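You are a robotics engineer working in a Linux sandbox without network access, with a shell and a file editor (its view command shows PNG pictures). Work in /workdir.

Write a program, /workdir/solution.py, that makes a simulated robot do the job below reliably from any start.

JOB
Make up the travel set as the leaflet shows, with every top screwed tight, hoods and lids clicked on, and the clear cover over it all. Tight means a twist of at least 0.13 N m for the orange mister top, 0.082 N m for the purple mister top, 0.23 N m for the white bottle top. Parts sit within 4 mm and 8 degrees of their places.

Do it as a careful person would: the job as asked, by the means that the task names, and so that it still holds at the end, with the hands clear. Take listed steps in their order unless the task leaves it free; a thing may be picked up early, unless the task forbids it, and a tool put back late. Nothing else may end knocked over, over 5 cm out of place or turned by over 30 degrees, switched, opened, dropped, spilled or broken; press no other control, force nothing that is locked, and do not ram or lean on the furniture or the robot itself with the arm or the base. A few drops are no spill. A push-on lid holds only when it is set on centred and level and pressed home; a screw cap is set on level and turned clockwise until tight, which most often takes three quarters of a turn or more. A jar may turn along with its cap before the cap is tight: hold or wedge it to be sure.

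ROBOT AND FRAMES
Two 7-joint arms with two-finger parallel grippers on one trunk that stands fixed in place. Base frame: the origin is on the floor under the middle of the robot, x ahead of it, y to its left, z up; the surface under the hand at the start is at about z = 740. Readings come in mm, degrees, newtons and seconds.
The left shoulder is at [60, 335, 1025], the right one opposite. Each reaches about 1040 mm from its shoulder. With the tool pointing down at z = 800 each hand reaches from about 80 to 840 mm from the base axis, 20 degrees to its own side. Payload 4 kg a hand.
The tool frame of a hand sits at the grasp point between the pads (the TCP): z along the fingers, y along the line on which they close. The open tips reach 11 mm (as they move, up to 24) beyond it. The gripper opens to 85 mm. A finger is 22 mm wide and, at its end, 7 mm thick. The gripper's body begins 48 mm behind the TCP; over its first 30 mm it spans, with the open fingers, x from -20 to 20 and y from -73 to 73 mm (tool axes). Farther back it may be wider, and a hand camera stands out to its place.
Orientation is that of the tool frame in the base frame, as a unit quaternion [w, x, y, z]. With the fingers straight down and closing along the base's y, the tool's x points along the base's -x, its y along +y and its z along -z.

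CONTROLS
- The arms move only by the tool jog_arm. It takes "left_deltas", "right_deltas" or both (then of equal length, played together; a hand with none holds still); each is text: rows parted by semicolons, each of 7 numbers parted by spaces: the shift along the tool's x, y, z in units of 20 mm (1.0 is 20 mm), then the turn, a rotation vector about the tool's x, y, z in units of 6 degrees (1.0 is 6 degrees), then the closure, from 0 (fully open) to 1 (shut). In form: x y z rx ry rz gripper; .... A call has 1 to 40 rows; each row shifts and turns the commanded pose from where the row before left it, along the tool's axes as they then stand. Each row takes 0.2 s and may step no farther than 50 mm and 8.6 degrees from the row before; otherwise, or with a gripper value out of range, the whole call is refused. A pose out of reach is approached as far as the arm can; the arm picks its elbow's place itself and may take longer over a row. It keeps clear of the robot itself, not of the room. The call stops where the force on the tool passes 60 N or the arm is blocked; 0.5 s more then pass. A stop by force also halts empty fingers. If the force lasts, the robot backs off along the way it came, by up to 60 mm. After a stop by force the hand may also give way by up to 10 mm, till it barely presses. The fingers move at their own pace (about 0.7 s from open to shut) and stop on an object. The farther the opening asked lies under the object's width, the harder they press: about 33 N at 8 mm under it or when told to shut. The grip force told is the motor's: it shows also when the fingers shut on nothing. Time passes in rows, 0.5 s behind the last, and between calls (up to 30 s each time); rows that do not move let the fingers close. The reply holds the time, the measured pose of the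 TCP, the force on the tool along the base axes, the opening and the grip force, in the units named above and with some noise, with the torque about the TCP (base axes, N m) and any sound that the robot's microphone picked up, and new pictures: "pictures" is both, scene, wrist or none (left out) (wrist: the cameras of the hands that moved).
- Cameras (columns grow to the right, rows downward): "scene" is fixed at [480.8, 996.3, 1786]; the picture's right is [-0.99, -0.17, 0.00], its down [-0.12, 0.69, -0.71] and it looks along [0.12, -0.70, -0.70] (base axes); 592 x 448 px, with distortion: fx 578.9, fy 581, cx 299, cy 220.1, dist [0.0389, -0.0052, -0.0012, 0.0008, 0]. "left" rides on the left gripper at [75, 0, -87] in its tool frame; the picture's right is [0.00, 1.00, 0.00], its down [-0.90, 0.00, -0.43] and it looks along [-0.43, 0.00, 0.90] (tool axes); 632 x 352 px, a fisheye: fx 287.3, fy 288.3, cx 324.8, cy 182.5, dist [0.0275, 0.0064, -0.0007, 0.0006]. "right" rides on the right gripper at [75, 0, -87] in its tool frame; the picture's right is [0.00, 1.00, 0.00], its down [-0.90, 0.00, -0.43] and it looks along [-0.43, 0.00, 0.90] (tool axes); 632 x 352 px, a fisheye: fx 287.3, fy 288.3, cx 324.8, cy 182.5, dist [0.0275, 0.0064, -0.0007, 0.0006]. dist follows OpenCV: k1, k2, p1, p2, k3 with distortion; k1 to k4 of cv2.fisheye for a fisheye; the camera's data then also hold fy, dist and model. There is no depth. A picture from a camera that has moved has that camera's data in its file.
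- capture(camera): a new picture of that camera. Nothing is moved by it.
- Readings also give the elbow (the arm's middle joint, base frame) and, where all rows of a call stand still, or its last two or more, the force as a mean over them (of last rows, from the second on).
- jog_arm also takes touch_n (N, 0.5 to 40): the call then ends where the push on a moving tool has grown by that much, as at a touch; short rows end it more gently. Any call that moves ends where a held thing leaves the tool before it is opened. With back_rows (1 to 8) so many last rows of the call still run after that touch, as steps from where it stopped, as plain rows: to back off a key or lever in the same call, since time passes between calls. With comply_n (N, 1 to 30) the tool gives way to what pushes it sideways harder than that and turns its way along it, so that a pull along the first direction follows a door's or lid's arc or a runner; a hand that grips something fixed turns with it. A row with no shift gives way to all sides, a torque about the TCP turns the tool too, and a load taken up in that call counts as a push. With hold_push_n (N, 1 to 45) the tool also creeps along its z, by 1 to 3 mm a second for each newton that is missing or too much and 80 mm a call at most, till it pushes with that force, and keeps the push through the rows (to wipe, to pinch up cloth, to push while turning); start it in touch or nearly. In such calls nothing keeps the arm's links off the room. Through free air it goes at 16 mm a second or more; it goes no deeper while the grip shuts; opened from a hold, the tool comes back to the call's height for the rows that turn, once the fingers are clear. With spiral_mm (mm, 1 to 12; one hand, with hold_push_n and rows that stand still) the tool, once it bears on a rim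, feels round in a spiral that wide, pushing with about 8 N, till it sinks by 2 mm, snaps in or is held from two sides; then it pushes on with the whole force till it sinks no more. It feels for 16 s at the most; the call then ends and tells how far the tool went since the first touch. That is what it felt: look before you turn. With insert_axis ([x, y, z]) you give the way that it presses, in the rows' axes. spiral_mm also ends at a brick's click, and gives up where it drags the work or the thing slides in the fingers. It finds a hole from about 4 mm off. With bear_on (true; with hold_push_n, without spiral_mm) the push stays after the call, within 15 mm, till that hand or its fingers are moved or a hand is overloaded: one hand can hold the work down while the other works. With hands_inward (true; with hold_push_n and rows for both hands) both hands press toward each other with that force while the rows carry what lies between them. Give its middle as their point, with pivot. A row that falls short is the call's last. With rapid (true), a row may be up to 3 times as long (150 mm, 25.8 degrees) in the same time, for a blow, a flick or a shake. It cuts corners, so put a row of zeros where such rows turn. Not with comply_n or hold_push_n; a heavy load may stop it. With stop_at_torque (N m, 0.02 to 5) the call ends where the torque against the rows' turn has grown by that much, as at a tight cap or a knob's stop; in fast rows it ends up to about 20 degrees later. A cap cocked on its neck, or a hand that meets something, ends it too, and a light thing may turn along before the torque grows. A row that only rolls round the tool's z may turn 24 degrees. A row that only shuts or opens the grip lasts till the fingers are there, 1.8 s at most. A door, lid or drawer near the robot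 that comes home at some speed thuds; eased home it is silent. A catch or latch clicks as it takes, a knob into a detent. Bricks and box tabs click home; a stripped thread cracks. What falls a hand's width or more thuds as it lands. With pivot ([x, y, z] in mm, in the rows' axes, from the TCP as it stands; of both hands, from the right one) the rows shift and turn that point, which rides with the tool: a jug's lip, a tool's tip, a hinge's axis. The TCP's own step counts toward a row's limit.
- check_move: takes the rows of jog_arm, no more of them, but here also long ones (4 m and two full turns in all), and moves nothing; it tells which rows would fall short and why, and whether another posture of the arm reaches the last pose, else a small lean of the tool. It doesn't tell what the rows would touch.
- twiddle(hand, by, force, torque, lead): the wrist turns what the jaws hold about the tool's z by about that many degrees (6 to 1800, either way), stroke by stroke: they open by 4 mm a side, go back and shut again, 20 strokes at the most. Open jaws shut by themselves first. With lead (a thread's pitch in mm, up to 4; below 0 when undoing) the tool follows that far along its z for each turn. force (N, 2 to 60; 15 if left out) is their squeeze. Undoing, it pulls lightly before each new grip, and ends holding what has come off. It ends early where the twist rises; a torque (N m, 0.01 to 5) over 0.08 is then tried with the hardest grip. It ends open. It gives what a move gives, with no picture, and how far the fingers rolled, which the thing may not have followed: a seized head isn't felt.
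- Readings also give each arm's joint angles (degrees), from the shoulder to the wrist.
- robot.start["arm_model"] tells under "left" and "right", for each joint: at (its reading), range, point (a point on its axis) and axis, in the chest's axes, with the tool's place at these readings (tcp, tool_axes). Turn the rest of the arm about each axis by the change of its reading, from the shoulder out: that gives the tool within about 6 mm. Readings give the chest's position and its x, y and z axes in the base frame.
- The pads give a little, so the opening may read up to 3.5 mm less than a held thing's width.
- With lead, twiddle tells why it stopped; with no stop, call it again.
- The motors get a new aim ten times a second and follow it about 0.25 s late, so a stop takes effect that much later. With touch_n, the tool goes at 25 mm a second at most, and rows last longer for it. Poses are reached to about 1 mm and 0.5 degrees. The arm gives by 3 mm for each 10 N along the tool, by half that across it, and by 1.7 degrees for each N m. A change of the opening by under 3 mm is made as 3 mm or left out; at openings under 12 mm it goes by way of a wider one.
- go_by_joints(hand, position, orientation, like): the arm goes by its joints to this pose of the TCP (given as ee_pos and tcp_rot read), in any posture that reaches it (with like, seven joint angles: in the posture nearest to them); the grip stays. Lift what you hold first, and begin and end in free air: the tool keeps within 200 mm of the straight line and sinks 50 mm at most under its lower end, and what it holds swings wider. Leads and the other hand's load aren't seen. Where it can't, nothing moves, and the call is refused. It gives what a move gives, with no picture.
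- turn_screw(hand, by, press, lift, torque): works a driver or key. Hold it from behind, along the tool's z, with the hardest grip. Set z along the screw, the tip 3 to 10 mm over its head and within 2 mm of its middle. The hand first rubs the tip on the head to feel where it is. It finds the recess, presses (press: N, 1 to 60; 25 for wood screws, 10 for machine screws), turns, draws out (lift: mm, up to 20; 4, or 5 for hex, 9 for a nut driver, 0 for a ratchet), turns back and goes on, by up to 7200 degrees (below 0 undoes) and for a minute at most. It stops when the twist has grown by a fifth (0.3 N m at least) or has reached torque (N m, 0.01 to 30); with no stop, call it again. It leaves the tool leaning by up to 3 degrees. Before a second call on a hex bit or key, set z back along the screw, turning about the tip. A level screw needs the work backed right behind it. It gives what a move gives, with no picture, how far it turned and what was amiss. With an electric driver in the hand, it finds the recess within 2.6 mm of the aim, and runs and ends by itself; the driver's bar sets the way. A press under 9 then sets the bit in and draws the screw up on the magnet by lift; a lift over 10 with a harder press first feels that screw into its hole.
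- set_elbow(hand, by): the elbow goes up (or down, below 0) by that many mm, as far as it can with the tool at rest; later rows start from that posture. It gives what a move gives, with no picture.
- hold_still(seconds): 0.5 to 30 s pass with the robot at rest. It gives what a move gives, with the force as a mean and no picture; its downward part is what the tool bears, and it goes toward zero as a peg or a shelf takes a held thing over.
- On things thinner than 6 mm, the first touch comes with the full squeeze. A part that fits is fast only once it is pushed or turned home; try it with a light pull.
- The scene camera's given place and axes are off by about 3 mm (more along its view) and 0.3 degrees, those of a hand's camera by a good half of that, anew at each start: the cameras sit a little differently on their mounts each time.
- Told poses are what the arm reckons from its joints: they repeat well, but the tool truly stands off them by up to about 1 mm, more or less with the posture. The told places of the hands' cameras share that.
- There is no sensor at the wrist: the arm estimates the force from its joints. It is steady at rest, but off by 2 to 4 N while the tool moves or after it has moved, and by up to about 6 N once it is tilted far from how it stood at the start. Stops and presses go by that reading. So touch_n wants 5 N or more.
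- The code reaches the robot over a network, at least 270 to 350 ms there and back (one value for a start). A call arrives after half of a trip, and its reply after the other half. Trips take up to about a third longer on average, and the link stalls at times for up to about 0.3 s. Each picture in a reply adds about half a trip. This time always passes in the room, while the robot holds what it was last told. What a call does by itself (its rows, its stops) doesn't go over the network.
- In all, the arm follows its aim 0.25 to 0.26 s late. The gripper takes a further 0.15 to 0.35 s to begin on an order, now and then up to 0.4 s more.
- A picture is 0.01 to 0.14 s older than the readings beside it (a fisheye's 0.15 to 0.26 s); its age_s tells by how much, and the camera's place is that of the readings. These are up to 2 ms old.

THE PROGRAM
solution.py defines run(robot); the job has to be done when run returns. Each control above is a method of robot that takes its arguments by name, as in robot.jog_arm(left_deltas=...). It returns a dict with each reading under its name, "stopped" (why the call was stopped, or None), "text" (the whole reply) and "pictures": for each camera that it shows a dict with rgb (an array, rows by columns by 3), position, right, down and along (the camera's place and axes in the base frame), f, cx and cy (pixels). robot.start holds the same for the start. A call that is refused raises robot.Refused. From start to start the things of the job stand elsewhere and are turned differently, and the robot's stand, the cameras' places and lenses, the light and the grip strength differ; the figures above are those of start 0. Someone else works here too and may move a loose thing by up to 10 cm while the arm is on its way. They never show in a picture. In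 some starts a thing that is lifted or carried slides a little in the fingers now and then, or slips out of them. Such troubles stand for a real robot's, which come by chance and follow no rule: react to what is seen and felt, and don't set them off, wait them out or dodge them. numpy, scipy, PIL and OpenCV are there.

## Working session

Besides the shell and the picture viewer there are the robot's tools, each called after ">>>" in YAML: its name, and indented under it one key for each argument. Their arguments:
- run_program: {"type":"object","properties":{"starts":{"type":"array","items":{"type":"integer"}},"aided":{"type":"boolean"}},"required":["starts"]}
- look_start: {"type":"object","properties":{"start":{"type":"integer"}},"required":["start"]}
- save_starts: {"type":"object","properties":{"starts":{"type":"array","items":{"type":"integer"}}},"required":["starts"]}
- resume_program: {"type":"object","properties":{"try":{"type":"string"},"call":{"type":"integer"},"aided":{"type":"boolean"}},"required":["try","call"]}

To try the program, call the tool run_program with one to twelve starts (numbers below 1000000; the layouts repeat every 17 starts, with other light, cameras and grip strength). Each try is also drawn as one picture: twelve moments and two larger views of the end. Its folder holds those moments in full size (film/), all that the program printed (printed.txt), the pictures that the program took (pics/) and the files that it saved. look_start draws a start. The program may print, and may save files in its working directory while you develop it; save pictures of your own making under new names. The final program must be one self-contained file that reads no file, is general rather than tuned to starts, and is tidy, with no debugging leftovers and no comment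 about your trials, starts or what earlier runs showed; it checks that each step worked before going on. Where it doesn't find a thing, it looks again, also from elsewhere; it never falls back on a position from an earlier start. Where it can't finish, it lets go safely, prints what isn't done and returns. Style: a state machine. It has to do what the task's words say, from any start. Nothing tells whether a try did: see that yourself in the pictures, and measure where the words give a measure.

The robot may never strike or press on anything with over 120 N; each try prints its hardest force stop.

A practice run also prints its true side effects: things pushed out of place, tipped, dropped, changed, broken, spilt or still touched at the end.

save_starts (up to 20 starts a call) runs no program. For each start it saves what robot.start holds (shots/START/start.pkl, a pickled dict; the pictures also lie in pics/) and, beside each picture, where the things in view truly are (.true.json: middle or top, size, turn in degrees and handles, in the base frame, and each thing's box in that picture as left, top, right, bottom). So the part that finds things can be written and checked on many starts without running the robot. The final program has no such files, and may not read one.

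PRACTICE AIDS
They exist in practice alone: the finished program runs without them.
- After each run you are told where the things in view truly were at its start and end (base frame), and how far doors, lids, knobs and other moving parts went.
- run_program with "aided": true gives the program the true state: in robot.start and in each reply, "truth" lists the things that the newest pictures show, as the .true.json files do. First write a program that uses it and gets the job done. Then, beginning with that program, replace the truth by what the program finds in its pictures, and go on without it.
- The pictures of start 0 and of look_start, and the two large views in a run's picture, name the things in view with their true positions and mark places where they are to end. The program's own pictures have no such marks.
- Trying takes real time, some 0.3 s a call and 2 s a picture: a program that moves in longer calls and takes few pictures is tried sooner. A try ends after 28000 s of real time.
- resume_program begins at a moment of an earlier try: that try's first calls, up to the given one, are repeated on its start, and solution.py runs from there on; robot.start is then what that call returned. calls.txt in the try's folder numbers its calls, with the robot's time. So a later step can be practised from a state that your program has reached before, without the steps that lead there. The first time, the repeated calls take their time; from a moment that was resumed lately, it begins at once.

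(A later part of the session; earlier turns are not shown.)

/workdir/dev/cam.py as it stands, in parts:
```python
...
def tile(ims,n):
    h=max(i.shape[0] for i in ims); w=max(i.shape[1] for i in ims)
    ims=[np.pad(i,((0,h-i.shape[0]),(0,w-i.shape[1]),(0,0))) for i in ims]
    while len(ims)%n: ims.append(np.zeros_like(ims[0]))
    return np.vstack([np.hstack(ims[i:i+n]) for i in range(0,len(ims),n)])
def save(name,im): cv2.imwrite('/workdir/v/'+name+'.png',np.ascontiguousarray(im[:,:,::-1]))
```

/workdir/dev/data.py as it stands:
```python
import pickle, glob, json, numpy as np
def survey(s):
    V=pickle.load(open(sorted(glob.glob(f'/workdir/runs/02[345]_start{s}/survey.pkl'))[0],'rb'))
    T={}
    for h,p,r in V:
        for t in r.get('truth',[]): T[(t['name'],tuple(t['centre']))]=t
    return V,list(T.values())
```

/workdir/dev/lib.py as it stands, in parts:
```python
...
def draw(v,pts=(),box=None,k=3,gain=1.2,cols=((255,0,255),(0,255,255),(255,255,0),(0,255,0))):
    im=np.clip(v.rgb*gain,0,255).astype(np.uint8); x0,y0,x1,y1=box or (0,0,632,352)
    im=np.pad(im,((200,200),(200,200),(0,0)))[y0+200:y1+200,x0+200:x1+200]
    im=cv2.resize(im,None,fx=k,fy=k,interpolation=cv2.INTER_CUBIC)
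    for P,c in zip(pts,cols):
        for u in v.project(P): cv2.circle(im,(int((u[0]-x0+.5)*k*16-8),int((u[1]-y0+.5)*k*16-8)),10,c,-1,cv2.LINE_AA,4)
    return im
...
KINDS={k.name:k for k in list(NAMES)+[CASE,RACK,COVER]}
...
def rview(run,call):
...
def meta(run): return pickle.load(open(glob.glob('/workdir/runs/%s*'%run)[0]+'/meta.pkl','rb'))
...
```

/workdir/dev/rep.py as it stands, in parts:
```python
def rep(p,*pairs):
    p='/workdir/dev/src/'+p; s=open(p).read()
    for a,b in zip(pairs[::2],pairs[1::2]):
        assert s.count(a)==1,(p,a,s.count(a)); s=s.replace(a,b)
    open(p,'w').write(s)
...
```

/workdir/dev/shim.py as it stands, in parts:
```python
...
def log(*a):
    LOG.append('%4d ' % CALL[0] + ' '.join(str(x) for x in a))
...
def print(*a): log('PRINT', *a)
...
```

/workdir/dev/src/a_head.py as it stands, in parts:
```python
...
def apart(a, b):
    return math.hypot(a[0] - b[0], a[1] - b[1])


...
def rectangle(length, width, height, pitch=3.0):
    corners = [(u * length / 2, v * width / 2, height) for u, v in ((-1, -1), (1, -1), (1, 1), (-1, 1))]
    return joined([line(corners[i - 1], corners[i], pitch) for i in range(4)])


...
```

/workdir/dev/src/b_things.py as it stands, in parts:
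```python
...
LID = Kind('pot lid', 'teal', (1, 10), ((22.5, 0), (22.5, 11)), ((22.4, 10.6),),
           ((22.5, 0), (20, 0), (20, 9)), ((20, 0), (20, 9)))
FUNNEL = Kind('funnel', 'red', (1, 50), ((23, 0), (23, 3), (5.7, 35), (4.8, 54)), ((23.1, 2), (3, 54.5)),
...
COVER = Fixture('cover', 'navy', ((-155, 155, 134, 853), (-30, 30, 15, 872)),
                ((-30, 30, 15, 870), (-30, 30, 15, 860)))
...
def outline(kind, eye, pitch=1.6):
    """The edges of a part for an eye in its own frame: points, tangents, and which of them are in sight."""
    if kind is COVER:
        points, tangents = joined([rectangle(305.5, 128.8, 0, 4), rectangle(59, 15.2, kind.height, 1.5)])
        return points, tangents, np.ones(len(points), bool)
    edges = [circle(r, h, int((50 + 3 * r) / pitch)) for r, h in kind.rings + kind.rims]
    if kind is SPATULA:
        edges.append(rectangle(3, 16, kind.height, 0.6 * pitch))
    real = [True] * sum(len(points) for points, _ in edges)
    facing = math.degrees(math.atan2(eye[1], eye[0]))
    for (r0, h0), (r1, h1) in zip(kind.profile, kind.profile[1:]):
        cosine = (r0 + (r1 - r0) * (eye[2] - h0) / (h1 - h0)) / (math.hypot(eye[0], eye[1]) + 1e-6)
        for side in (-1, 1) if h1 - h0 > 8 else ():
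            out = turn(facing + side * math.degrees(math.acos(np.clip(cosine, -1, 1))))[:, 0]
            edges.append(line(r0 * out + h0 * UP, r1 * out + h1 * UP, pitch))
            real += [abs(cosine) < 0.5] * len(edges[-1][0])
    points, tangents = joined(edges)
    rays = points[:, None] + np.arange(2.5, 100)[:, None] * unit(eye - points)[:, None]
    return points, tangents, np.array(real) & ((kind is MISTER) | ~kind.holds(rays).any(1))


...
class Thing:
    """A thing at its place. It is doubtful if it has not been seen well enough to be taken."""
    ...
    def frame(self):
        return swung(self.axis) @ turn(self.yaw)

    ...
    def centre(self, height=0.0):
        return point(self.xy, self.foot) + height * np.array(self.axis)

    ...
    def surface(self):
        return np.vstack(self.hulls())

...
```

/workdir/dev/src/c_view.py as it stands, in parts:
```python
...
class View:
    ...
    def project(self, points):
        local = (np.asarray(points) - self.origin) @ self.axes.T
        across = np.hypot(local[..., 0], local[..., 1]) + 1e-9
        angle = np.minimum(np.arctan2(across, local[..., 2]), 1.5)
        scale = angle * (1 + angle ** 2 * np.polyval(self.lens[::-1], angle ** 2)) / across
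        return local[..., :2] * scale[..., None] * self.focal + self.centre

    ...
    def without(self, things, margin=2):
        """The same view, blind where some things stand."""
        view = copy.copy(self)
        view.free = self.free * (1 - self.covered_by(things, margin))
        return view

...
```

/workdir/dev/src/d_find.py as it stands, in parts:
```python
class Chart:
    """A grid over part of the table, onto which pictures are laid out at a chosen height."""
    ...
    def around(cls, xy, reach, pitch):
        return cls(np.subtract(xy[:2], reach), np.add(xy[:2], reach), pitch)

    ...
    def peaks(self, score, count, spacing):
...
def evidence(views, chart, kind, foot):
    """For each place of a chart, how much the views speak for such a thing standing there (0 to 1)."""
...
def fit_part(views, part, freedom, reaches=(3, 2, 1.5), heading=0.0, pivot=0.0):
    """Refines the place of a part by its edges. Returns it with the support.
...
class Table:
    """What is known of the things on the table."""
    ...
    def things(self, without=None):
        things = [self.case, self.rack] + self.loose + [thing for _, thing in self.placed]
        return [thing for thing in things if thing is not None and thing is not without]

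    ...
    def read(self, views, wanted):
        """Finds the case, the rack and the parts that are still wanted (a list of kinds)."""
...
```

```bash
cd /workdir/dev; cat shim.py mk.py lib.py rep.py t_drop.py x3.py; ls . ../runs 2>/dev/null | head -100; nproc; free -g
```

```text
# ======== DEV SHIM ========
import pickle, base64, zlib, time, traceback
np.set_printoptions(suppress=True, precision=2, linewidth=220)
KINDS = {k.name: k for k in (MISTER, GREEN, YELLOW, PINK, ORANGE_TOP, PURPLE_TOP, ORANGE_HOOD, PURPLE_HOOD, CAP, POT, LID, FUNNEL, DROPPER, SPATULA, CASE, RACK, COVER)}
LOG = []; META = {}; CALL = [0]; JOB = [None]
def log(*a):
    LOG.append('%4d ' % CALL[0] + ' '.join(str(x) for x in a))
def T(t): return '%s(%.1f,%.1f,%.1f y%.1f ax%.1f,%.1f)' % (t.kind.name[:9], *t.xy, t.foot, t.yaw, *np.degrees(t.axis[:2]))
class Spy:
    def __init__(s, r): s.r = r; s.start = r.start; s.Refused = r.Refused; s.truth = r.start.get('truth')
    def __getattr__(s, n):
        f = getattr(s.r, n)
        def g(**k):
            CALL[0] += 1; r = f(**k)
            if r.get('truth'): s.truth = r['truth']
            notes = [l[:140] for l in r['text'].split('\n') if l and not l.startswith(('left_', 'right_', 'chest', 'time_s', 'left joints', 'right joints', 'truth', 'picture'))]
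            h = k.get('hand') or k.get('camera') or ('left' if 'left_deltas' in k else 'right'); o = 'left' if h == 'right' else 'right'
            ax = Rotation.from_quat(np.roll(r[h + '_tcp_rot'], -1)).as_matrix(); p = Pose.of(np.array(r[h + '_ee_pos']), ax)
            log('  .', n[:3], h[0], '%.0fs' % r['time_s'], p.grip, 'h%.1f l%.1f r%.1f' % (p.heading, p.lean, np.degrees(ax[2, 1])), 'F', r[h + '_wrist_force'], 'o', r[h + '_opening'], r[h + '_grip_force'],
                'J', np.round(r[h + '_joint angles']).astype(int) if n[0] == 'g' else '', {x: k[x] for x in k if x in ('touch_n', 'spiral_mm')} or '', notes or '')
            return r
        return g
_look = Arm.look
def look(self, *a):
    v = _look(self, *a); v.call = CALL[0]
    META[CALL[0]] = (self.side, {k: x for k, x in v.picture.items() if k != 'rgb'}, v.tcp, v.tool, v.opening, self.camera_offset, self.white)
    tr = self.robot.truth
    if tr and JOB[0].todo:
        key = JOB[0].step.kind.name.split()[-1] if JOB[0].step.kind is not MISTER else 'mister bottle'
        log('    truth', '; '.join('%s %s y%d t%d %s' % (t['name'][:13], [int(x) for x in t['centre'][:2]], t['yaw'], t['tilt'], [int(x) for x in t['foot_top_z']]) for t in tr if (key in t['name'] or t['name'] == 'travel case' or t['tilt'] > 3)))
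    return v
Arm.look = look
_fp = fit_part
def fit_part(view, part, freedom, *a, **k):
    r, s = _fp(view, part, freedom, *a, **k); log('    fit', T(part), '->', T(r), 'top', r.top, 's%.2f' % s)
    META.setdefault('fits', []).append((view.call, part.kind.name, part.xy, part.foot, part.yaw, part.axis, freedom, a, k, (r.xy, r.foot, r.yaw, r.axis), s)); return r, s
_fc = fit_case
def fit_case(views, case, *a):
    r, s = _fc(views, case, *a); log('    case', T(r), 's%.2f' % s); return r, s
class Pk(pickle.Pickler):
    def persistent_id(s, o): return o.name if isinstance(o, (Kind, Fixture)) else None
def dump(j):
    th = lambda t: (t.kind.name, t.xy.tolist(), float(t.foot), float(t.yaw))
    return dict(case=th(j.table.case), rack=th(j.table.rack), loose=[th(t) for t in j.table.loose], placed=[(w, th(t)) for w, t in j.table.placed], todo=len(j.todo), fastening=j.fastening, side=j.arm and j.arm.side,
                arms={s: (a.camera_offset.tolist(), a.white.tolist(), a.width, a.parked) for s, a in j.arms.items()})
def restore(j, d):
    th = lambda t: Thing(KINDS[t[0]], np.array(t[1]), t[2], t[3])
    j.table.case, j.table.rack = th(d['case']), th(d['rack']); j.table.loose = [th(t) for t in d['loose']]; j.table.placed = [(w, th(t)) for w, t in d['placed']]
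    j.todo = list(STEPS[-d['todo']:]); j.surveys = 1; j.fastening = d['fastening']; j.arm = j.arms.get(d['side'])
    if j.fastening: j.part = j.table.placed[-1][1]
    for s, (o, w, width, parked) in d['arms'].items():
        a = j.arms[s]; a.camera_offset, a.white, a.width, a.parked = np.array(o), np.array(w), width, parked
class Halt(Exception): pass
def traced(name):
    f = getattr(Job, name)
    def g(self):
        if name in ('choose', 'fasten'):
            META.setdefault('states', {})[CALL[0]] = dump(self)
            if name == 'choose' and len(STEPS) - len(self.todo) >= STOP: raise Halt()
        log('==', name, self.todo and self.step)
        try: r = f(self)
        except (Trouble, self.robot.Refused) as e:
            log('!! TROUBLE', name, e)
            if ONE_TROUBLE and name not in ('approach', 'choose'): raise Halt()
            raise
        if name == 'survey': log('    world', [T(t) for t in self.table.things()], [a.camera_offset for a in self.arms.values()])
        if name == 'choose': log('    plan', self.arm.side, T(self.part), 'take %.0f leave %.0f lean %.0f' % (self.take.heading, self.leave.heading, self.take.lean), self.spot and T(self.spot))
        return r
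    g.__name__ = name; setattr(Job, name, g)
for n in 'survey choose approach grip set_down aim insert press release fasten press_with_tips screw check recover give_up finish'.split():
    if hasattr(Job, n): traced(n)
def print(*a): log('PRINT', *a)
def run(robot):
    import builtins
    j = JOB[0] = Job(Spy(robot)); t0 = time.process_time()
    if STATE:
        CALL[0] = STATE[0]; restore(j, STATE[1]); real = j.survey
        def first():
            j.survey = real; return j.fasten if j.fastening else j.choose
        j.survey = first
    try: j.run()
    except Halt: pass
    except Exception: log('!! CRASH', traceback.format_exc())
    open('log.txt', 'w').write('\n'.join(LOG) + '\n'); pickle.dump(META, open('meta.pkl', 'wb'))
    builtins.print('left', len(j.todo), 'cpu %.0f' % (time.process_time() - t0), *[l[:600 if 'CRASH' in l else 130] for l in LOG if '!!' in l][:6], sep=' | ')
"""python dev/mk.py [stop=N] [one=1] [from=RUN:CALL] [extra=file] | final"""
import sys, glob, pickle
a = dict(x.split('=') for x in sys.argv[1:] if '=' in x)
src = ''.join(open(f).read() for f in sorted(glob.glob('/workdir/dev/src/[a-y]_*.py')))
if 'final' not in sys.argv:
    state = None
    if 'from' in a:
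        run, call = a['from'].split(':'); st = pickle.load(open(glob.glob('/workdir/runs/' + run + '*/meta.pkl')[0], 'rb'))['states']
        state = (int(call), st[int(call)])
    if 'extra' in a: src += '\n' + open('/workdir/dev/' + a['extra']).read()
    src += '\nSTOP = %s; ONE_TROUBLE = %s; STATE = %r\n' % (a.get('stop', 99), a.get('one', 0), state) + open('/workdir/dev/shim.py').read()
open('/workdir/solution.py', 'w').write(src); compile(src, 's', 'exec')
import sys, glob, pickle, json
sys.path.insert(0,'/workdir/dev')
exec(''.join(open(f).read() for f in sorted(glob.glob('/workdir/dev/src/[a-y]_*.py'))))
np.set_printoptions(suppress=True, precision=2, linewidth=200)
from cam import tile, save
from data import survey
def qmat(q): return Rotation.from_quat([q[1], q[2], q[3], q[0]]).as_matrix()
def mkview(h,p,r,offset=(0,0,0),white=None): return View(p,np.array(r[h+'_ee_pos'],float),qmat(r[h+'_tcp_rot']),r[h+'_opening'],np.array(offset,float),white)
def oldview(path,offset=(0,0,0)):
    p,r=pickle.load(open(path,'rb'))
    h=min(HANDS,key=lambda h:np.linalg.norm(p['position']-r[h+'_ee_pos']))
    return mkview(h,p,r,offset),r
def sviews(s,cal=True):
    V,T=survey(s); out=[]
    for h in ('right','left'):
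        vs=[mkview(*v) for v in V if v[0]==h]; o=camera_offset(vs) if cal else np.zeros(3); w=np.median([v.table for v in vs],0)
        out+=[mkview(*v,o,w) for v in V if v[0]==h]
    return out,T
def draw(v,pts=(),box=None,k=3,gain=1.2,cols=((255,0,255),(0,255,255),(255,255,0),(0,255,0))):
    im=np.clip(v.rgb*gain,0,255).astype(np.uint8); x0,y0,x1,y1=box or (0,0,632,352)
    im=np.pad(im,((200,200),(200,200),(0,0)))[y0+200:y1+200,x0+200:x1+200]
    im=cv2.resize(im,None,fx=k,fy=k,interpolation=cv2.INTER_CUBIC)
    for P,c in zip(pts,cols):
        for u in v.project(P): cv2.circle(im,(int((u[0]-x0+.5)*k*16-8),int((u[1]-y0+.5)*k*16-8)),10,c,-1,cv2.LINE_AA,4)
    return im
NAMES={MISTER:'mister bottle',GREEN:'green sq',YELLOW:'yellow sq',PINK:'pink sq',ORANGE_TOP:'orange mister top',PURPLE_TOP:'purple mister top',ORANGE_HOOD:'orange mister hood',PURPLE_HOOD:'purple mister hood',CAP:'white bottle top',POT:'cream pot',LID:'lid',FUNNEL:'funnel',DROPPER:'dropper',SPATULA:'spatula'}
KINDS={k.name:k for k in list(NAMES)+[CASE,RACK,COVER]}
def world(s): return [Thing(KINDS[n],np.array(xy,float),f,y) for n,xy,f,y in pickle.load(open('/workdir/dev/worlds.pkl','rb'))[s]]
_META={}
def rview(run,call):
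    d=glob.glob('/workdir/runs/%s*'%run)[0]
    if d not in _META: _META[d]=pickle.load(open(d+'/meta.pkl','rb'))
    side,p,tcp,tool,op,off,white=_META[d][call]
    if d+'p' not in _META:
        fs=sorted((f for f in glob.glob(d+'/pics/*.png') if 'scene' not in f),key=lambda f:int(f.split('/')[-1].split('_')[0])); calls=sorted(k for k in _META[d] if isinstance(k,int)); M={}; i=0
        pos=[json.load(open(f[:-3]+'json'))['position'] if os.path.exists(f[:-3]+'json') else (0,0,0) for f in fs]
        for c in calls:
            for j in range(i,len(fs)):
                if np.linalg.norm(np.subtract(pos[j],_META[d][c][1]['position']))<0.15: M[c]=fs[j]; i=j+1; break
        _META[d+'p']=M
    p=dict(p,rgb=cv2.imread(_META[d+'p'][call])[...,::-1].copy()); v=View(p,tcp,tool,op,off,white); v.call=call; return v
import os
def meta(run): return pickle.load(open(glob.glob('/workdir/runs/%s*'%run)[0]+'/meta.pkl','rb'))
def gray(m): return np.repeat((np.clip(m,0,1)*255).astype(np.uint8)[...,None],3,2)
def rep(p,*pairs):
    p='/workdir/dev/src/'+p; s=open(p).read()
    for a,b in zip(pairs[::2],pairs[1::2]):
        assert s.count(a)==1,(p,a,s.count(a)); s=s.replace(a,b)
    open(p,'w').write(s)
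def between(p,a,b,new):
    p='/workdir/dev/src/'+p; s=open(p).read(); i=s.index(a); j=s.index(b,i) if b else len(s)
    open(p,'w').write(s[:i]+new+s[j:])
exec(open('/workdir/dev/lib.py').read())
import time
def th(t): return Thing(KINDS[t[0]],np.array(t[1]),t[2],t[3])
def overlay(v,t,r=70,k=1.5):
    p,_,s=outline(t.kind,(v.origin-t.centre())@t.frame,3); u=np.clip(v.project(t.middle).round().astype(int),-100,700)
    im=draw(v,[(t.centre()+p@t.frame.T)[s]],(u[0]-r,u[1]-r,u[0]+r,u[1]+r),k,1.2); n=int(2*r*k)
    im=np.pad(im,((0,max(0,n-im.shape[0])),(0,max(0,n-im.shape[1])),(0,0)))
    a,b=((v.project(t.centre(h))-u+r)*k for h in (t.kind.height/2,t.kind.height+8)); cv2.line(im,tuple(a.astype(int)),tuple(b.astype(int)),(0,255,0),1)
    return im
def cases(sel):
    for s in (5,6,7,8):
        run='037_start%d'%s
        for i,(name,at,centre,calls,st) in enumerate(meta(run)['drops']):
            if not sel or '%d.%d'%(s,i) in sel or str(s) in sel or name.split()[-1] in sel: yield '%d.%d'%(s,i),run,KINDS[name],centre,calls,st
if __name__=='__main__':
    ims=[]
    for tag,run,kind,centre,calls,st in cases(sys.argv[2:]):
        t0=time.time(); V=[rview(run,c) for c,_ in calls]; things=[th(st['case']),th(st['rack'])]+[th(t) for t in st['loose']]
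        same=[t for t in things if t.kind.colour==kind.colour]
        t,sc=Search([v.without(same) for v in V],kind).best(Chart.around(centre,70,4),things)
        if t is None: print(tag,'none'); continue
        t2,sup=fit_part(V,t,(2,2,2,6,6,6),(3,2,1.5),pivot=(kind.height-kind.tail)/2)
        tr=[x for c,T in calls for x in T if kind.name.split()[-1] in x['name'] and (kind.name.split()[0] in x['name'] or kind is LID) and np.linalg.norm(x['centre']-t2.middle)<40]
        tr=min(tr,key=lambda x:np.linalg.norm(x['centre']-t2.middle)) if tr else None
        print(tag,kind.name[:10].ljust(10),'sc%.2f sup%.2f'%(sc,sup),'tilt %.0f'%np.degrees(np.arccos(t2.axis[2])),'low %.1f'%t2.surface()[:,2].min(),tr and ((t2.middle-tr['centre']).round().astype(int).tolist(),tr['tilt']),'%.0fs'%(time.time()-t0),flush=True)
        im=overlay(V[1],t2); cv2.putText(im,'%s %.2f %.2f t%.0f'%(tag,sc,sup,np.degrees(np.arccos(t2.axis[2]))),(2,12),0,0.42,(255,255,0),1); ims.append(im)
    save(sys.argv[1],tile(ims,8))
import random
DATA = []
def viewpoints(side, centre, things):
    heading, poses = bearing(side, centre), []
    for back, aside, lean in ((100, 0, 50), (30, 90, 30), (-25, 0, 20), (30, -90, 30)):
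        camera = centre + turn(heading) @ (-back, aside, 175)
        poses.append(Pose(camera - attitude(heading, lean) @ (75, 0, -87 - GRIP_DEPTH), heading, lean).within_reach(side))
    height = max(clear_height(a, b, 85, things, margin=25) for a, b in zip(poses, poses[1:]))
    return [pose.at_height(max(height, 850)).within_reach(side) for pose in poses]
def myrun(self):
    rnd = random.Random(int(abs(self.robot.start['left_ee_pos'][0]) * 10))
    self.survey(); self.failures = 1
    order = [STEPS[i] for i in (0, 5, 7, 9, 2, 12, 14, 16, 17, 18, 6, 8, 10, 3, 15, 13, 11, 4, 1)]
    tall = [Thing(GREEN, self.table.well(w), 760) for w in range(5)]
    for step in order:
        self.todo = [step]
        try:
            state = self.choose
            while state.__name__ not in ('aim', 'set_down'): state = state()
            arm = self.arm; arm.resync(); start = arm.told
            end = self.load.pose(self.table.well(step.well), step.rim + self.grasp.tail + 6, self.leave.heading)
            h = clear_height(start, end, arm.opening, self.table.things(), self.load.underside(self.grasp.tail)) + rnd.choice((0, 20, 50))
            share = rnd.uniform(0.1, 0.8)
            mid = start.toward(end, share).at_height(h).within_reach(arm.side)
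            mid = Pose(mid.grip, mid.heading, mid.lean + rnd.choice((0, 0, -20, 20)))
            arm.move(start.at_height(start.grip[2] + 30), pace=10)
            arm.move(start.at_height(h).within_reach(arm.side), mid.within_reach(arm.side), pace=22, swing=5)
            at = self.carried.centre()
            try: arm.move(self.grasp.wide + 10, rest=6)
            except Trouble: pass
            self.load = None
            log('DROP', step, at, arm.sounds[-2:])
            centre = point(at, 765)
            arm.rise(900); v = arm.look(85, Pose(point(at, 930), bearing(arm.side, at), 37).within_reach(arm.side))
            key = {MISTER: 'mister bottle', POT: 'cream pot', LID: 'lid', CAP: 'white bottle top'}.get(step.kind, step.kind.name.split()[0])
            key2 = step.kind.name.split()[-1]
            c = [t for t in self.robot.truth if key in t['name'] and key2 in t['name'] and apart(t['centre'], at) < 150]
            if c: centre = np.array(min(c, key=lambda t: apart(t['centre'], at))['centre'], float)
            calls = []
            for pose in viewpoints(arm.side, centre, self.table.things()):
                v = arm.look(pose); calls.append((v.call, self.robot.truth))
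            META.setdefault('drops', []).append((step.kind.name, at, centre, calls, dump(self)))
            self.table.placed.append((9, Thing(POT, centre[:2], max(740, centre[2] - 10))))
        except (Trouble, self.robot.Refused) as e:
            log('!! skip', step, e); self.load = None
            try: self.clear_hands()
            except Exception as e: log('!! clear', e)
    self.table.placed = []; self.todo = list(STEPS)
    for _ in range(2):
        c0 = CALL[0]; self.table.read = lambda views, wanted: META.setdefault('surveys', []).append([v.call for v in views]); self.survey()
    META['truth'] = self.robot.truth
Job.run = myrun
.:
base.py
cam.py
data.py
e1.py
e10.py
e11.py
e12.py
e13.py
e14.py
e15.py
e16.py
e2.py
e3.py
e4.py
e5.py
e6.py
e7.py
e8.py
e9.py
lib.py
mk.py
mont.py
rep.py
shim.py
src
src_v1
stat.py
t_drop.py
t_plan.py
t_read.py
worlds.pkl
x1.py
x2.py
x3.py

../runs:
002_start9
003_start0
004_start0
005_start0
006_start9
007_start9
008_start9
009_start9
010_start9
011_start9
012_start9
013_start9
014_start9
015_start9
016_start9
017_start0
018_start0
019_start0
020_start0
021_start0
022_start0
023_start0
024_start1
024_start2
024_start3
024_start4
024_start5
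024_start6
024_start7
024_start8
025_start10
025_start11
025_start12
025_start13
025_start14
025_start15
025_start16
025_start9
026_start0
027_start0
028_start9
029_start0
030_start0
031_start0
032_start0
033_start0
034_start0
035_start0
036_start1
036_start2
036_start3
036_start4
037_start5
037_start6
037_start7
037_start8
2
               total        used        free      shared  buff/cache   available
Mem:               3           0           3           0           0           3
Swap:              0           0           0
```

```bash
cd /workdir/dev; cat > t_fit.py <<'EOF'
exec(open('/workdir/dev/lib.py').read())
import collections, re
rows=collections.defaultdict(list)
for run in sys.argv[1:]:
    M=meta(run)
    for call,name,xy,foot,yaw,axis,freedom,a,k,res,s in M['fits']:
        v=rview(run,call); t=Thing(KINDS[name],np.array(xy),foot,yaw,axis)
        if name=='spatula': t.yaw+=0
        r,s2=fit_part([v],t,freedom,*a,**k); old=Thing(KINDS[name],np.array(res[0]),*res[1:])
        rows[(name.split()[-1] if 'mister b' not in name else 'mister',name.split()[0] if 'top' in name and 'white' in name else '',tuple(freedom))].append((s,s2,np.linalg.norm(r.top-old.top),np.linalg.norm(r.centre()-old.centre())))
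for k in sorted(rows):
    a=np.array(rows[k]); print(k,len(a),'old %.2f/%.2f new %.2f/%.2f'%(a[:,0].min(),a[:,0].mean(),a[:,1].min(),a[:,1].mean()),'dtop %.1f/%.1f dfoot %.1f/%.1f'%(a[:,2].mean(),a[:,2].max(),a[:,3].mean(),a[:,3].max()))
EOF
python t_fit.py 036_start1 036_start2 036_start3 036_start4 037_start5 037_start6; grep -n "def edges_of" -A22 src_v1/b_things.py
```

```text
('bottle', '', (0.5, 0.5, 0.5, 2, 2, 0)) 6 old 0.83/0.85 new 0.67/0.74 dtop 0.1/0.2 dfoot 0.5/1.1
('bottle', '', (1.5, 0.3, 0.5, 0.3, 1.0, 1.0)) 12 old 0.67/0.75 new 0.70/0.77 dtop 0.1/0.4 dfoot 0.2/0.7
('bottle', '', (2, 2, 0.5, 1, 1, 3)) 12 old 0.86/0.90 new 0.84/0.89 dtop 0.0/0.0 dfoot 0.0/0.1
('bottle', '', (3, 3, 0.3, 0.1, 0.1, 5)) 19 old 0.76/0.87 new 0.74/0.86 dtop 0.0/0.1 dfoot 0.0/0.2
('cover', '', (1.5, 0.3, 0.5, 0.3, 1.0, 1.0)) 1 old 0.65/0.65 new 0.65/0.65 dtop 0.0/0.0 dfoot 0.0/0.0
('cover', '', (2, 2, 0.5, 1, 1, 3)) 1 old 0.67/0.67 new 0.67/0.67 dtop 0.0/0.0 dfoot 0.0/0.0
('cover', '', (3, 3, 0.3, 0.1, 0.1, 5)) 1 old 0.77/0.77 new 0.78/0.78 dtop 0.0/0.0 dfoot 0.0/0.0
('dropper', '', (1.5, 0.3, 0.5, 0.3, 1.0, 1.0)) 1 old 0.68/0.68 new 0.65/0.65 dtop 0.3/0.3 dfoot 0.3/0.3
('dropper', '', (2, 2, 0.5, 1, 1, 3)) 1 old 0.91/0.91 new 0.91/0.91 dtop 0.0/0.0 dfoot 0.0/0.0
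('dropper', '', (3, 3, 0.3, 0.1, 0.1, 5)) 2 old 0.64/0.66 new 0.65/0.65 dtop 0.2/0.3 dfoot 0.2/0.3
('funnel', '', (1.5, 0.3, 0.5, 0.3, 1.0, 1.0)) 1 old 0.54/0.54 new 0.57/0.57 dtop 0.0/0.0 dfoot 0.0/0.0
('funnel', '', (2, 2, 0.5, 1, 1, 3)) 1 old 0.75/0.75 new 0.77/0.77 dtop 1.3/1.3 dfoot 1.5/1.5
('funnel', '', (3, 3, 0.3, 0.1, 0.1, 5)) 2 old 0.65/0.69 new 0.60/0.62 dtop 0.7/1.2 dfoot 0.7/1.2
('hood', '', (1.5, 0.3, 0.5, 0.3, 1.0, 1.0)) 4 old 0.65/0.73 new 0.67/0.72 dtop 0.0/0.0 dfoot 0.0/0.0
('hood', '', (2, 2, 0.5, 1, 1, 3)) 4 old 0.74/0.81 new 0.73/0.82 dtop 0.0/0.0 dfoot 0.0/0.0
('hood', '', (3, 3, 0.3, 0.1, 0.1, 5)) 8 old 0.54/0.65 new 0.55/0.66 dtop 0.0/0.0 dfoot 0.0/0.0
('lid', '', (1.5, 0.3, 0.5, 0.3, 1.0, 1.0)) 2 old 0.75/0.76 new 0.43/0.44 dtop 0.1/0.1 dfoot 0.1/0.1
('lid', '', (2, 2, 0.5, 1, 1, 3)) 2 old 0.71/0.73 new 0.43/0.46 dtop 0.1/0.1 dfoot 0.1/0.1
('lid', '', (3, 3, 0.3, 0.1, 0.1, 5)) 6 old 0.66/0.75 new 0.23/0.42 dtop 0.5/2.7 dfoot 0.5/2.7
('mister', '', (0.5, 0.5, 0.5, 2, 2, 0)) 14 old 0.50/0.59 new 0.54/0.60 dtop 0.2/0.6 dfoot 0.4/0.8
('mister', '', (1.5, 0.3, 0.5, 0.3, 1.0, 1.0)) 8 old 0.38/0.50 new 0.36/0.51 dtop 0.1/0.3 dfoot 0.2/0.6
('mister', '', (2, 2, 0.5, 1, 1, 3)) 8 old 0.55/0.63 new 0.56/0.63 dtop 0.0/0.1 dfoot 0.4/1.9
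('mister', '', (3, 3, 0.3, 0.1, 0.1, 5)) 13 old 0.45/0.58 new 0.47/0.59 dtop 0.2/0.7 dfoot 0.2/0.7
('pot', '', (0.5, 0.5, 0.5, 2, 2, 0)) 2 old 0.65/0.65 new 0.68/0.68 dtop 0.1/0.1 dfoot 0.3/0.4
('pot', '', (1.5, 0.3, 0.5, 0.3, 1.0, 1.0)) 8 old 0.35/0.50 new 0.35/0.49 dtop 0.2/0.5 dfoot 0.4/1.3
('pot', '', (2, 2, 0.5, 1, 1, 3)) 3 old 0.73/0.79 new 0.62/0.64 dtop 0.2/0.3 dfoot 0.8/0.9
('pot', '', (3, 3, 0.3, 0.1, 0.1, 5)) 9 old 0.36/0.46 new 0.35/0.44 dtop 0.5/1.2 dfoot 0.5/1.2
('spatula', '', (1.5, 0.3, 0.5, 0.3, 1.0, 1.0)) 1 old 0.19/0.19 new 0.46/0.46 dtop 0.6/0.6 dfoot 0.4/0.4
('spatula', '', (2, 2, 0.5, 1, 1, 3)) 1 old 0.66/0.66 new 0.30/0.30 dtop 2.3/2.3 dfoot 2.3/2.3
('spatula', '', (3, 3, 0.3, 0.1, 0.1, 5)) 3 old 0.41/0.54 new 0.38/0.41 dtop 1.7/2.2 dfoot 1.7/2.2
('top', '', (0.5, 0.5, 0.5, 2, 2, 0)) 4 old 0.68/0.72 new 0.77/0.78 dtop 0.3/0.5 dfoot 0.3/0.5
('top', '', (1.5, 0.3, 0.5, 0.3, 1.0, 1.0)) 14 old 0.44/0.61 new 0.43/0.60 dtop 0.0/0.0 dfoot 0.0/0.2
('top', '', (2, 2, 0.5, 1, 1, 3)) 5 old 0.63/0.70 new 0.65/0.71 dtop 0.1/0.1 dfoot 0.1/0.1
('top', '', (3, 3, 0.3, 0.1, 0.1, 5)) 13 old 0.44/0.58 new 0.47/0.60 dtop 0.2/0.9 dfoot 0.2/0.9
('top', '', (3, 3, 1, 0.5, 0.5, 0)) 5 old 0.37/0.63 new 0.36/0.66 dtop 0.4/1.0 dfoot 0.4/1.1
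('top', 'white', (1.5, 0.3, 0.5, 0.3, 1.0, 1.0)) 6 old 0.78/0.81 new 0.77/0.81 dtop 0.0/0.0 dfoot 0.0/0.0
('top', 'white', (2, 2, 0.5, 1, 1, 3)) 6 old 0.84/0.88 new 0.85/0.89 dtop 0.0/0.0 dfoot 0.0/0.0
('top', 'white', (3, 3, 0.3, 0.1, 0.1, 5)) 12 old 0.08/0.72 new 0.07/0.73 dtop 0.1/0.6 dfoot 0.1/0.6
('top', 'white', (3, 3, 1, 0.5, 0.5, 0)) 6 old 0.61/0.75 new 0.69/0.77 dtop 0.4/0.8 dfoot 0.4/0.8
100:def edges_of(kind):
101-    """The edges by which a part is measured, as points and tangents."""
102-    if kind is COVER:
103-        return joined([rectangle(305.5, 128.8, 0, 4), rectangle(59, 15.2, kind.height, 1.5)])
104-    edges = [circle(r, h) for r, h in kind.rings]
105-    if kind is SPATULA:
106-        edges.append(rectangle(16, 3, kind.height, 1.0))
107-    if kind in (DROPPER, SPATULA):
108-        edges.append(circle(3.8, 3))
109-    return joined(edges)
110-
111-
112-@dataclass(eq=False)
113-class Thing:
114-    kind: object
115-    xy: np.ndarray
116-    foot: float = TABLE
117-    yaw: float = 0.0
118-    axis: tuple = (0.0, 0.0, 1.0)
119-
120-    @property
121-    def top(self):
122-        return self.centre(self.kind.height)
```

```bash
cd /workdir/dev; cat > t_fit2.py <<'EOF'
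exec(open('/workdir/dev/lib.py').read())
def ov(v,t,r=50,k=3,show=True):
    p,_,s=outline(t.kind,(v.origin-t.centre())@t.frame,3); u=np.clip(v.project(t.middle).round().astype(int),-100,700)
    im=draw(v,[(t.centre()+p@t.frame.T)[s]] if show else [],(u[0]-r,u[1]-r,u[0]+r,u[1]+r),k,1.2); n=int(2*r*k)
    return np.pad(im,((0,max(0,n-im.shape[0])),(0,max(0,n-im.shape[1])),(0,0)))
ims=[]
names=sys.argv[1].split(',')
for run in sys.argv[2:]:
    for call,name,xy,foot,yaw,axis,freedom,a,k,res,s in meta(run)['fits']:
        if name.split()[-1] in names and freedom[0] in (3,1.5):
            v=rview(run,call); t=Thing(KINDS[name],np.array(xy),foot,yaw,axis); r,s2=fit_part([v],t,freedom,*a,**k)
            R=70 if freedom[0]==1.5 or name=='spatula' else 46
            im=ov(v,r,R,150/R); cv2.putText(im,'%s %d %.2f>%.2f'%(run[-1],call,s,s2),(2,12),0,0.5,(255,255,0),1); ims+=[im[:298,:298],ov(v,r,R,150/R,False)[:298,:298]]
save('a',tile(ims[:24],6))
EOF
python t_fit2.py lid,pot,spatula 036_start2 036_start4
```

```text
(no output)
```

View /workdir/v/a.png

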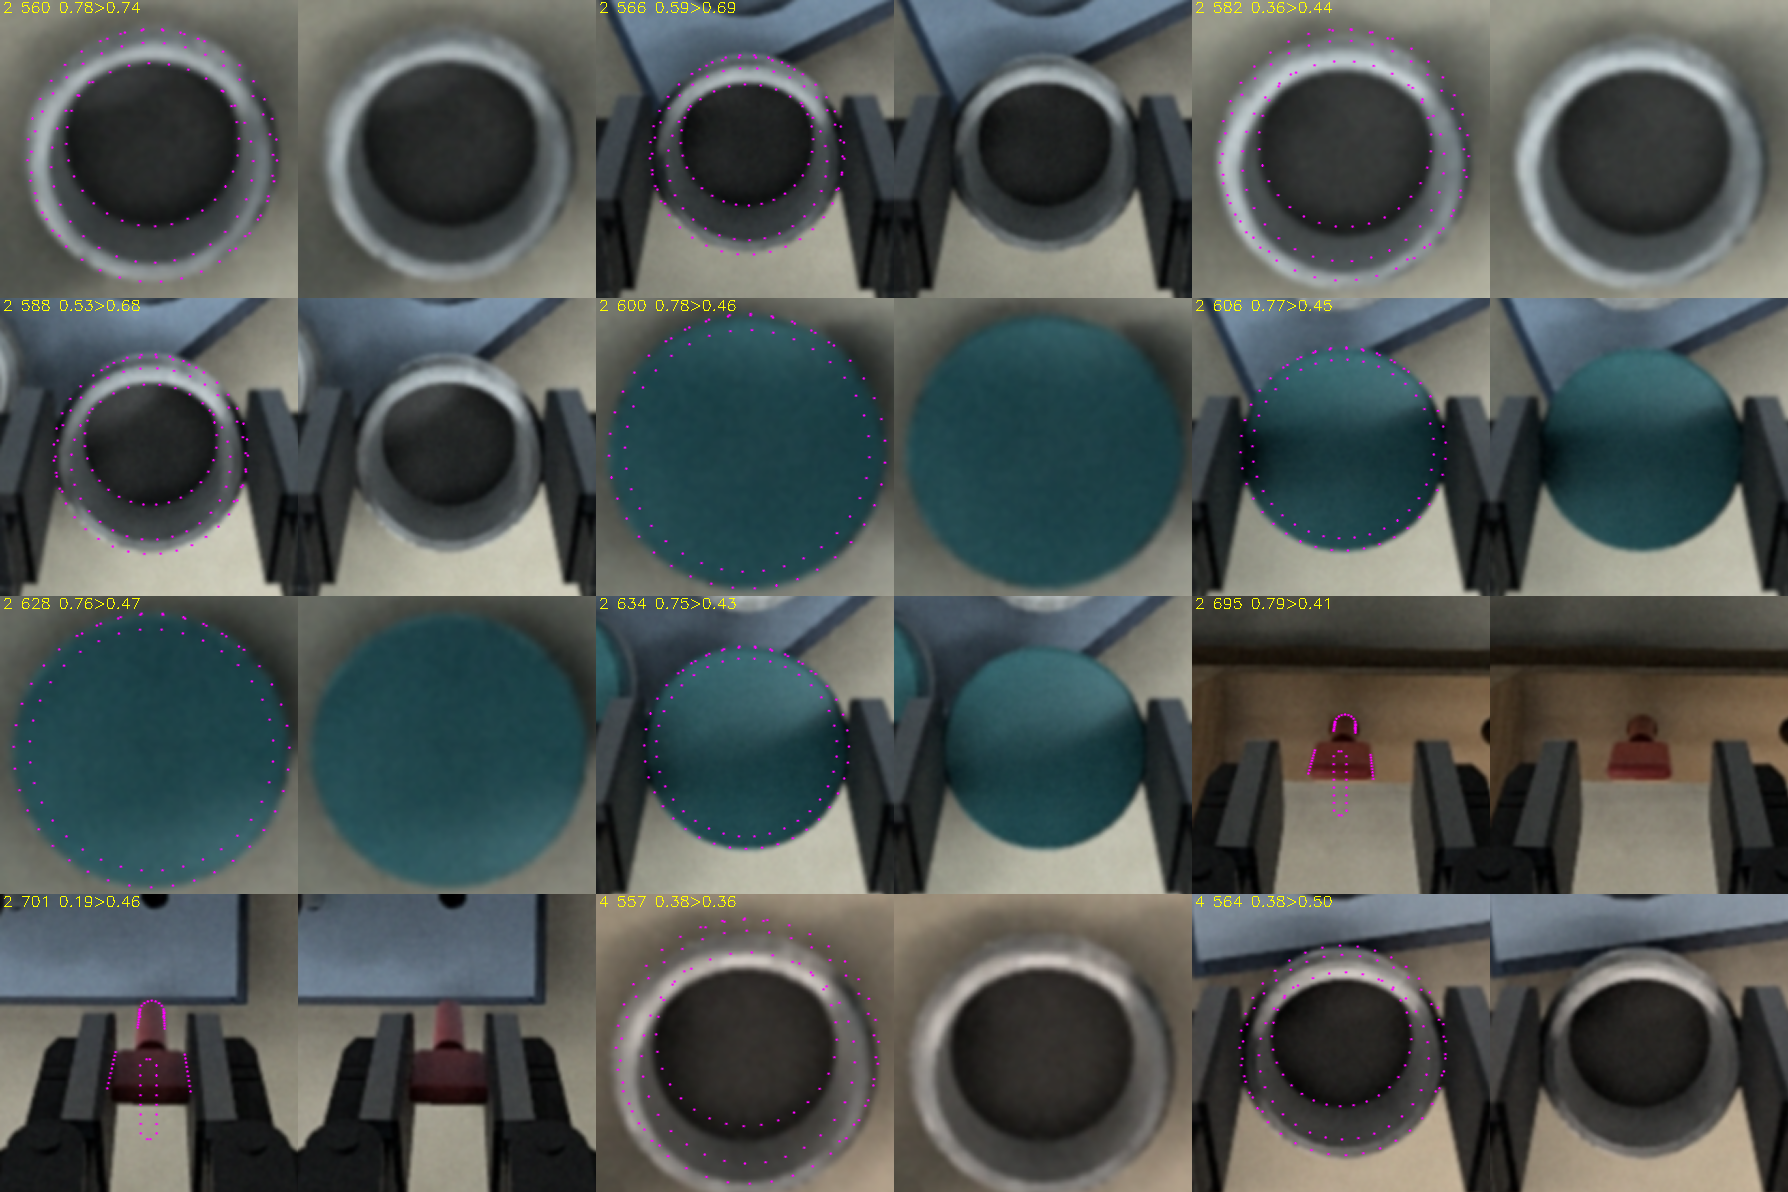

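```bash
cd /workdir/dev; cat > p.py <<'EOF'
exec(open('/workdir/dev/rep.py').read())
rep('b_things.py','(20, 9)), ((20, 0), (20, 9))','(20, 8)), ((20, 0), (20, 8))','rectangle(3, 16, kind.height','rectangle(16, 3, kind.height')
EOF
python p.py; cat > t_dist.py <<'EOF'
exec(open('/workdir/dev/lib.py').read())
import re
def th(t): return Thing(KINDS[t[0]],np.array(t[1]),t[2],t[3])
ims=[]
for run in sys.argv[1:]:
    M=meta(run); L=open(glob.glob('/workdir/runs/'+run+'*')[0]+'/log.txt').read().split('\n')
    for l in L:
        if 'has been moved' in l and '!!' in l:
            c=int(l.split()[0]); st=M['states'][max(k for k in M['states'] if k<=c)]; v=rview(run,c)
            T=Table(); T.case,T.rack=th(st['case']),th(st['rack']); T.loose=[th(t) for t in st['loose']]; T.placed=[(w,th(t)) for w,t in st['placed']]
            for thing in T.loose:
                if thing.kind is not COVER and apart(thing.xy, v.origin) < 200:
                    chart = Chart.around(thing.xy, 135, 2.5)
                    score = evidence([v.without(T.things(thing))], chart, thing.kind, thing.foot)
                    away = np.hypot(chart.x - thing.xy[0], chart.y - thing.xy[1])
                    if score[away < 112].max() > max(0.1, 3 * score[away < 9].max()):
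                        (xy,s),=chart.peaks(score*(away<112),1,1); print(run,c,thing.kind.name,thing.xy,xy,s,score[away<9].max())
                        ims.append(draw(v,[thing.surface(),Thing(thing.kind,xy,thing.foot).surface()],None,1))
save('a',tile(ims,3))
EOF
python t_dist.py 036_start1 036_start2 036_start3 036_start4
```

```text
036_start1 102 white bottle top [ 552 -200] [ 474.5 -152.5] 0.11884207335138479 0.0
036_start2 71 white bottle top [ 552 -210] [ 474.5 -210. ] 0.18832898435177833 0.0
036_start2 106 white bottle top [ 552 -210] [ 477.  -127.5] 0.10451474567097703 0.0
036_start2 542 cream pot [550 196] [472.5 138.5] 0.13302902582085385 0.011254239687268679
036_start3 92 white bottle top [ 528 -208] [ 475.5 -110.5] 0.11444518339684814 0.0
036_start4 99 white bottle top [ 520 -200] [ 477.5 -100. ] 0.11418748698246267 0.0
```

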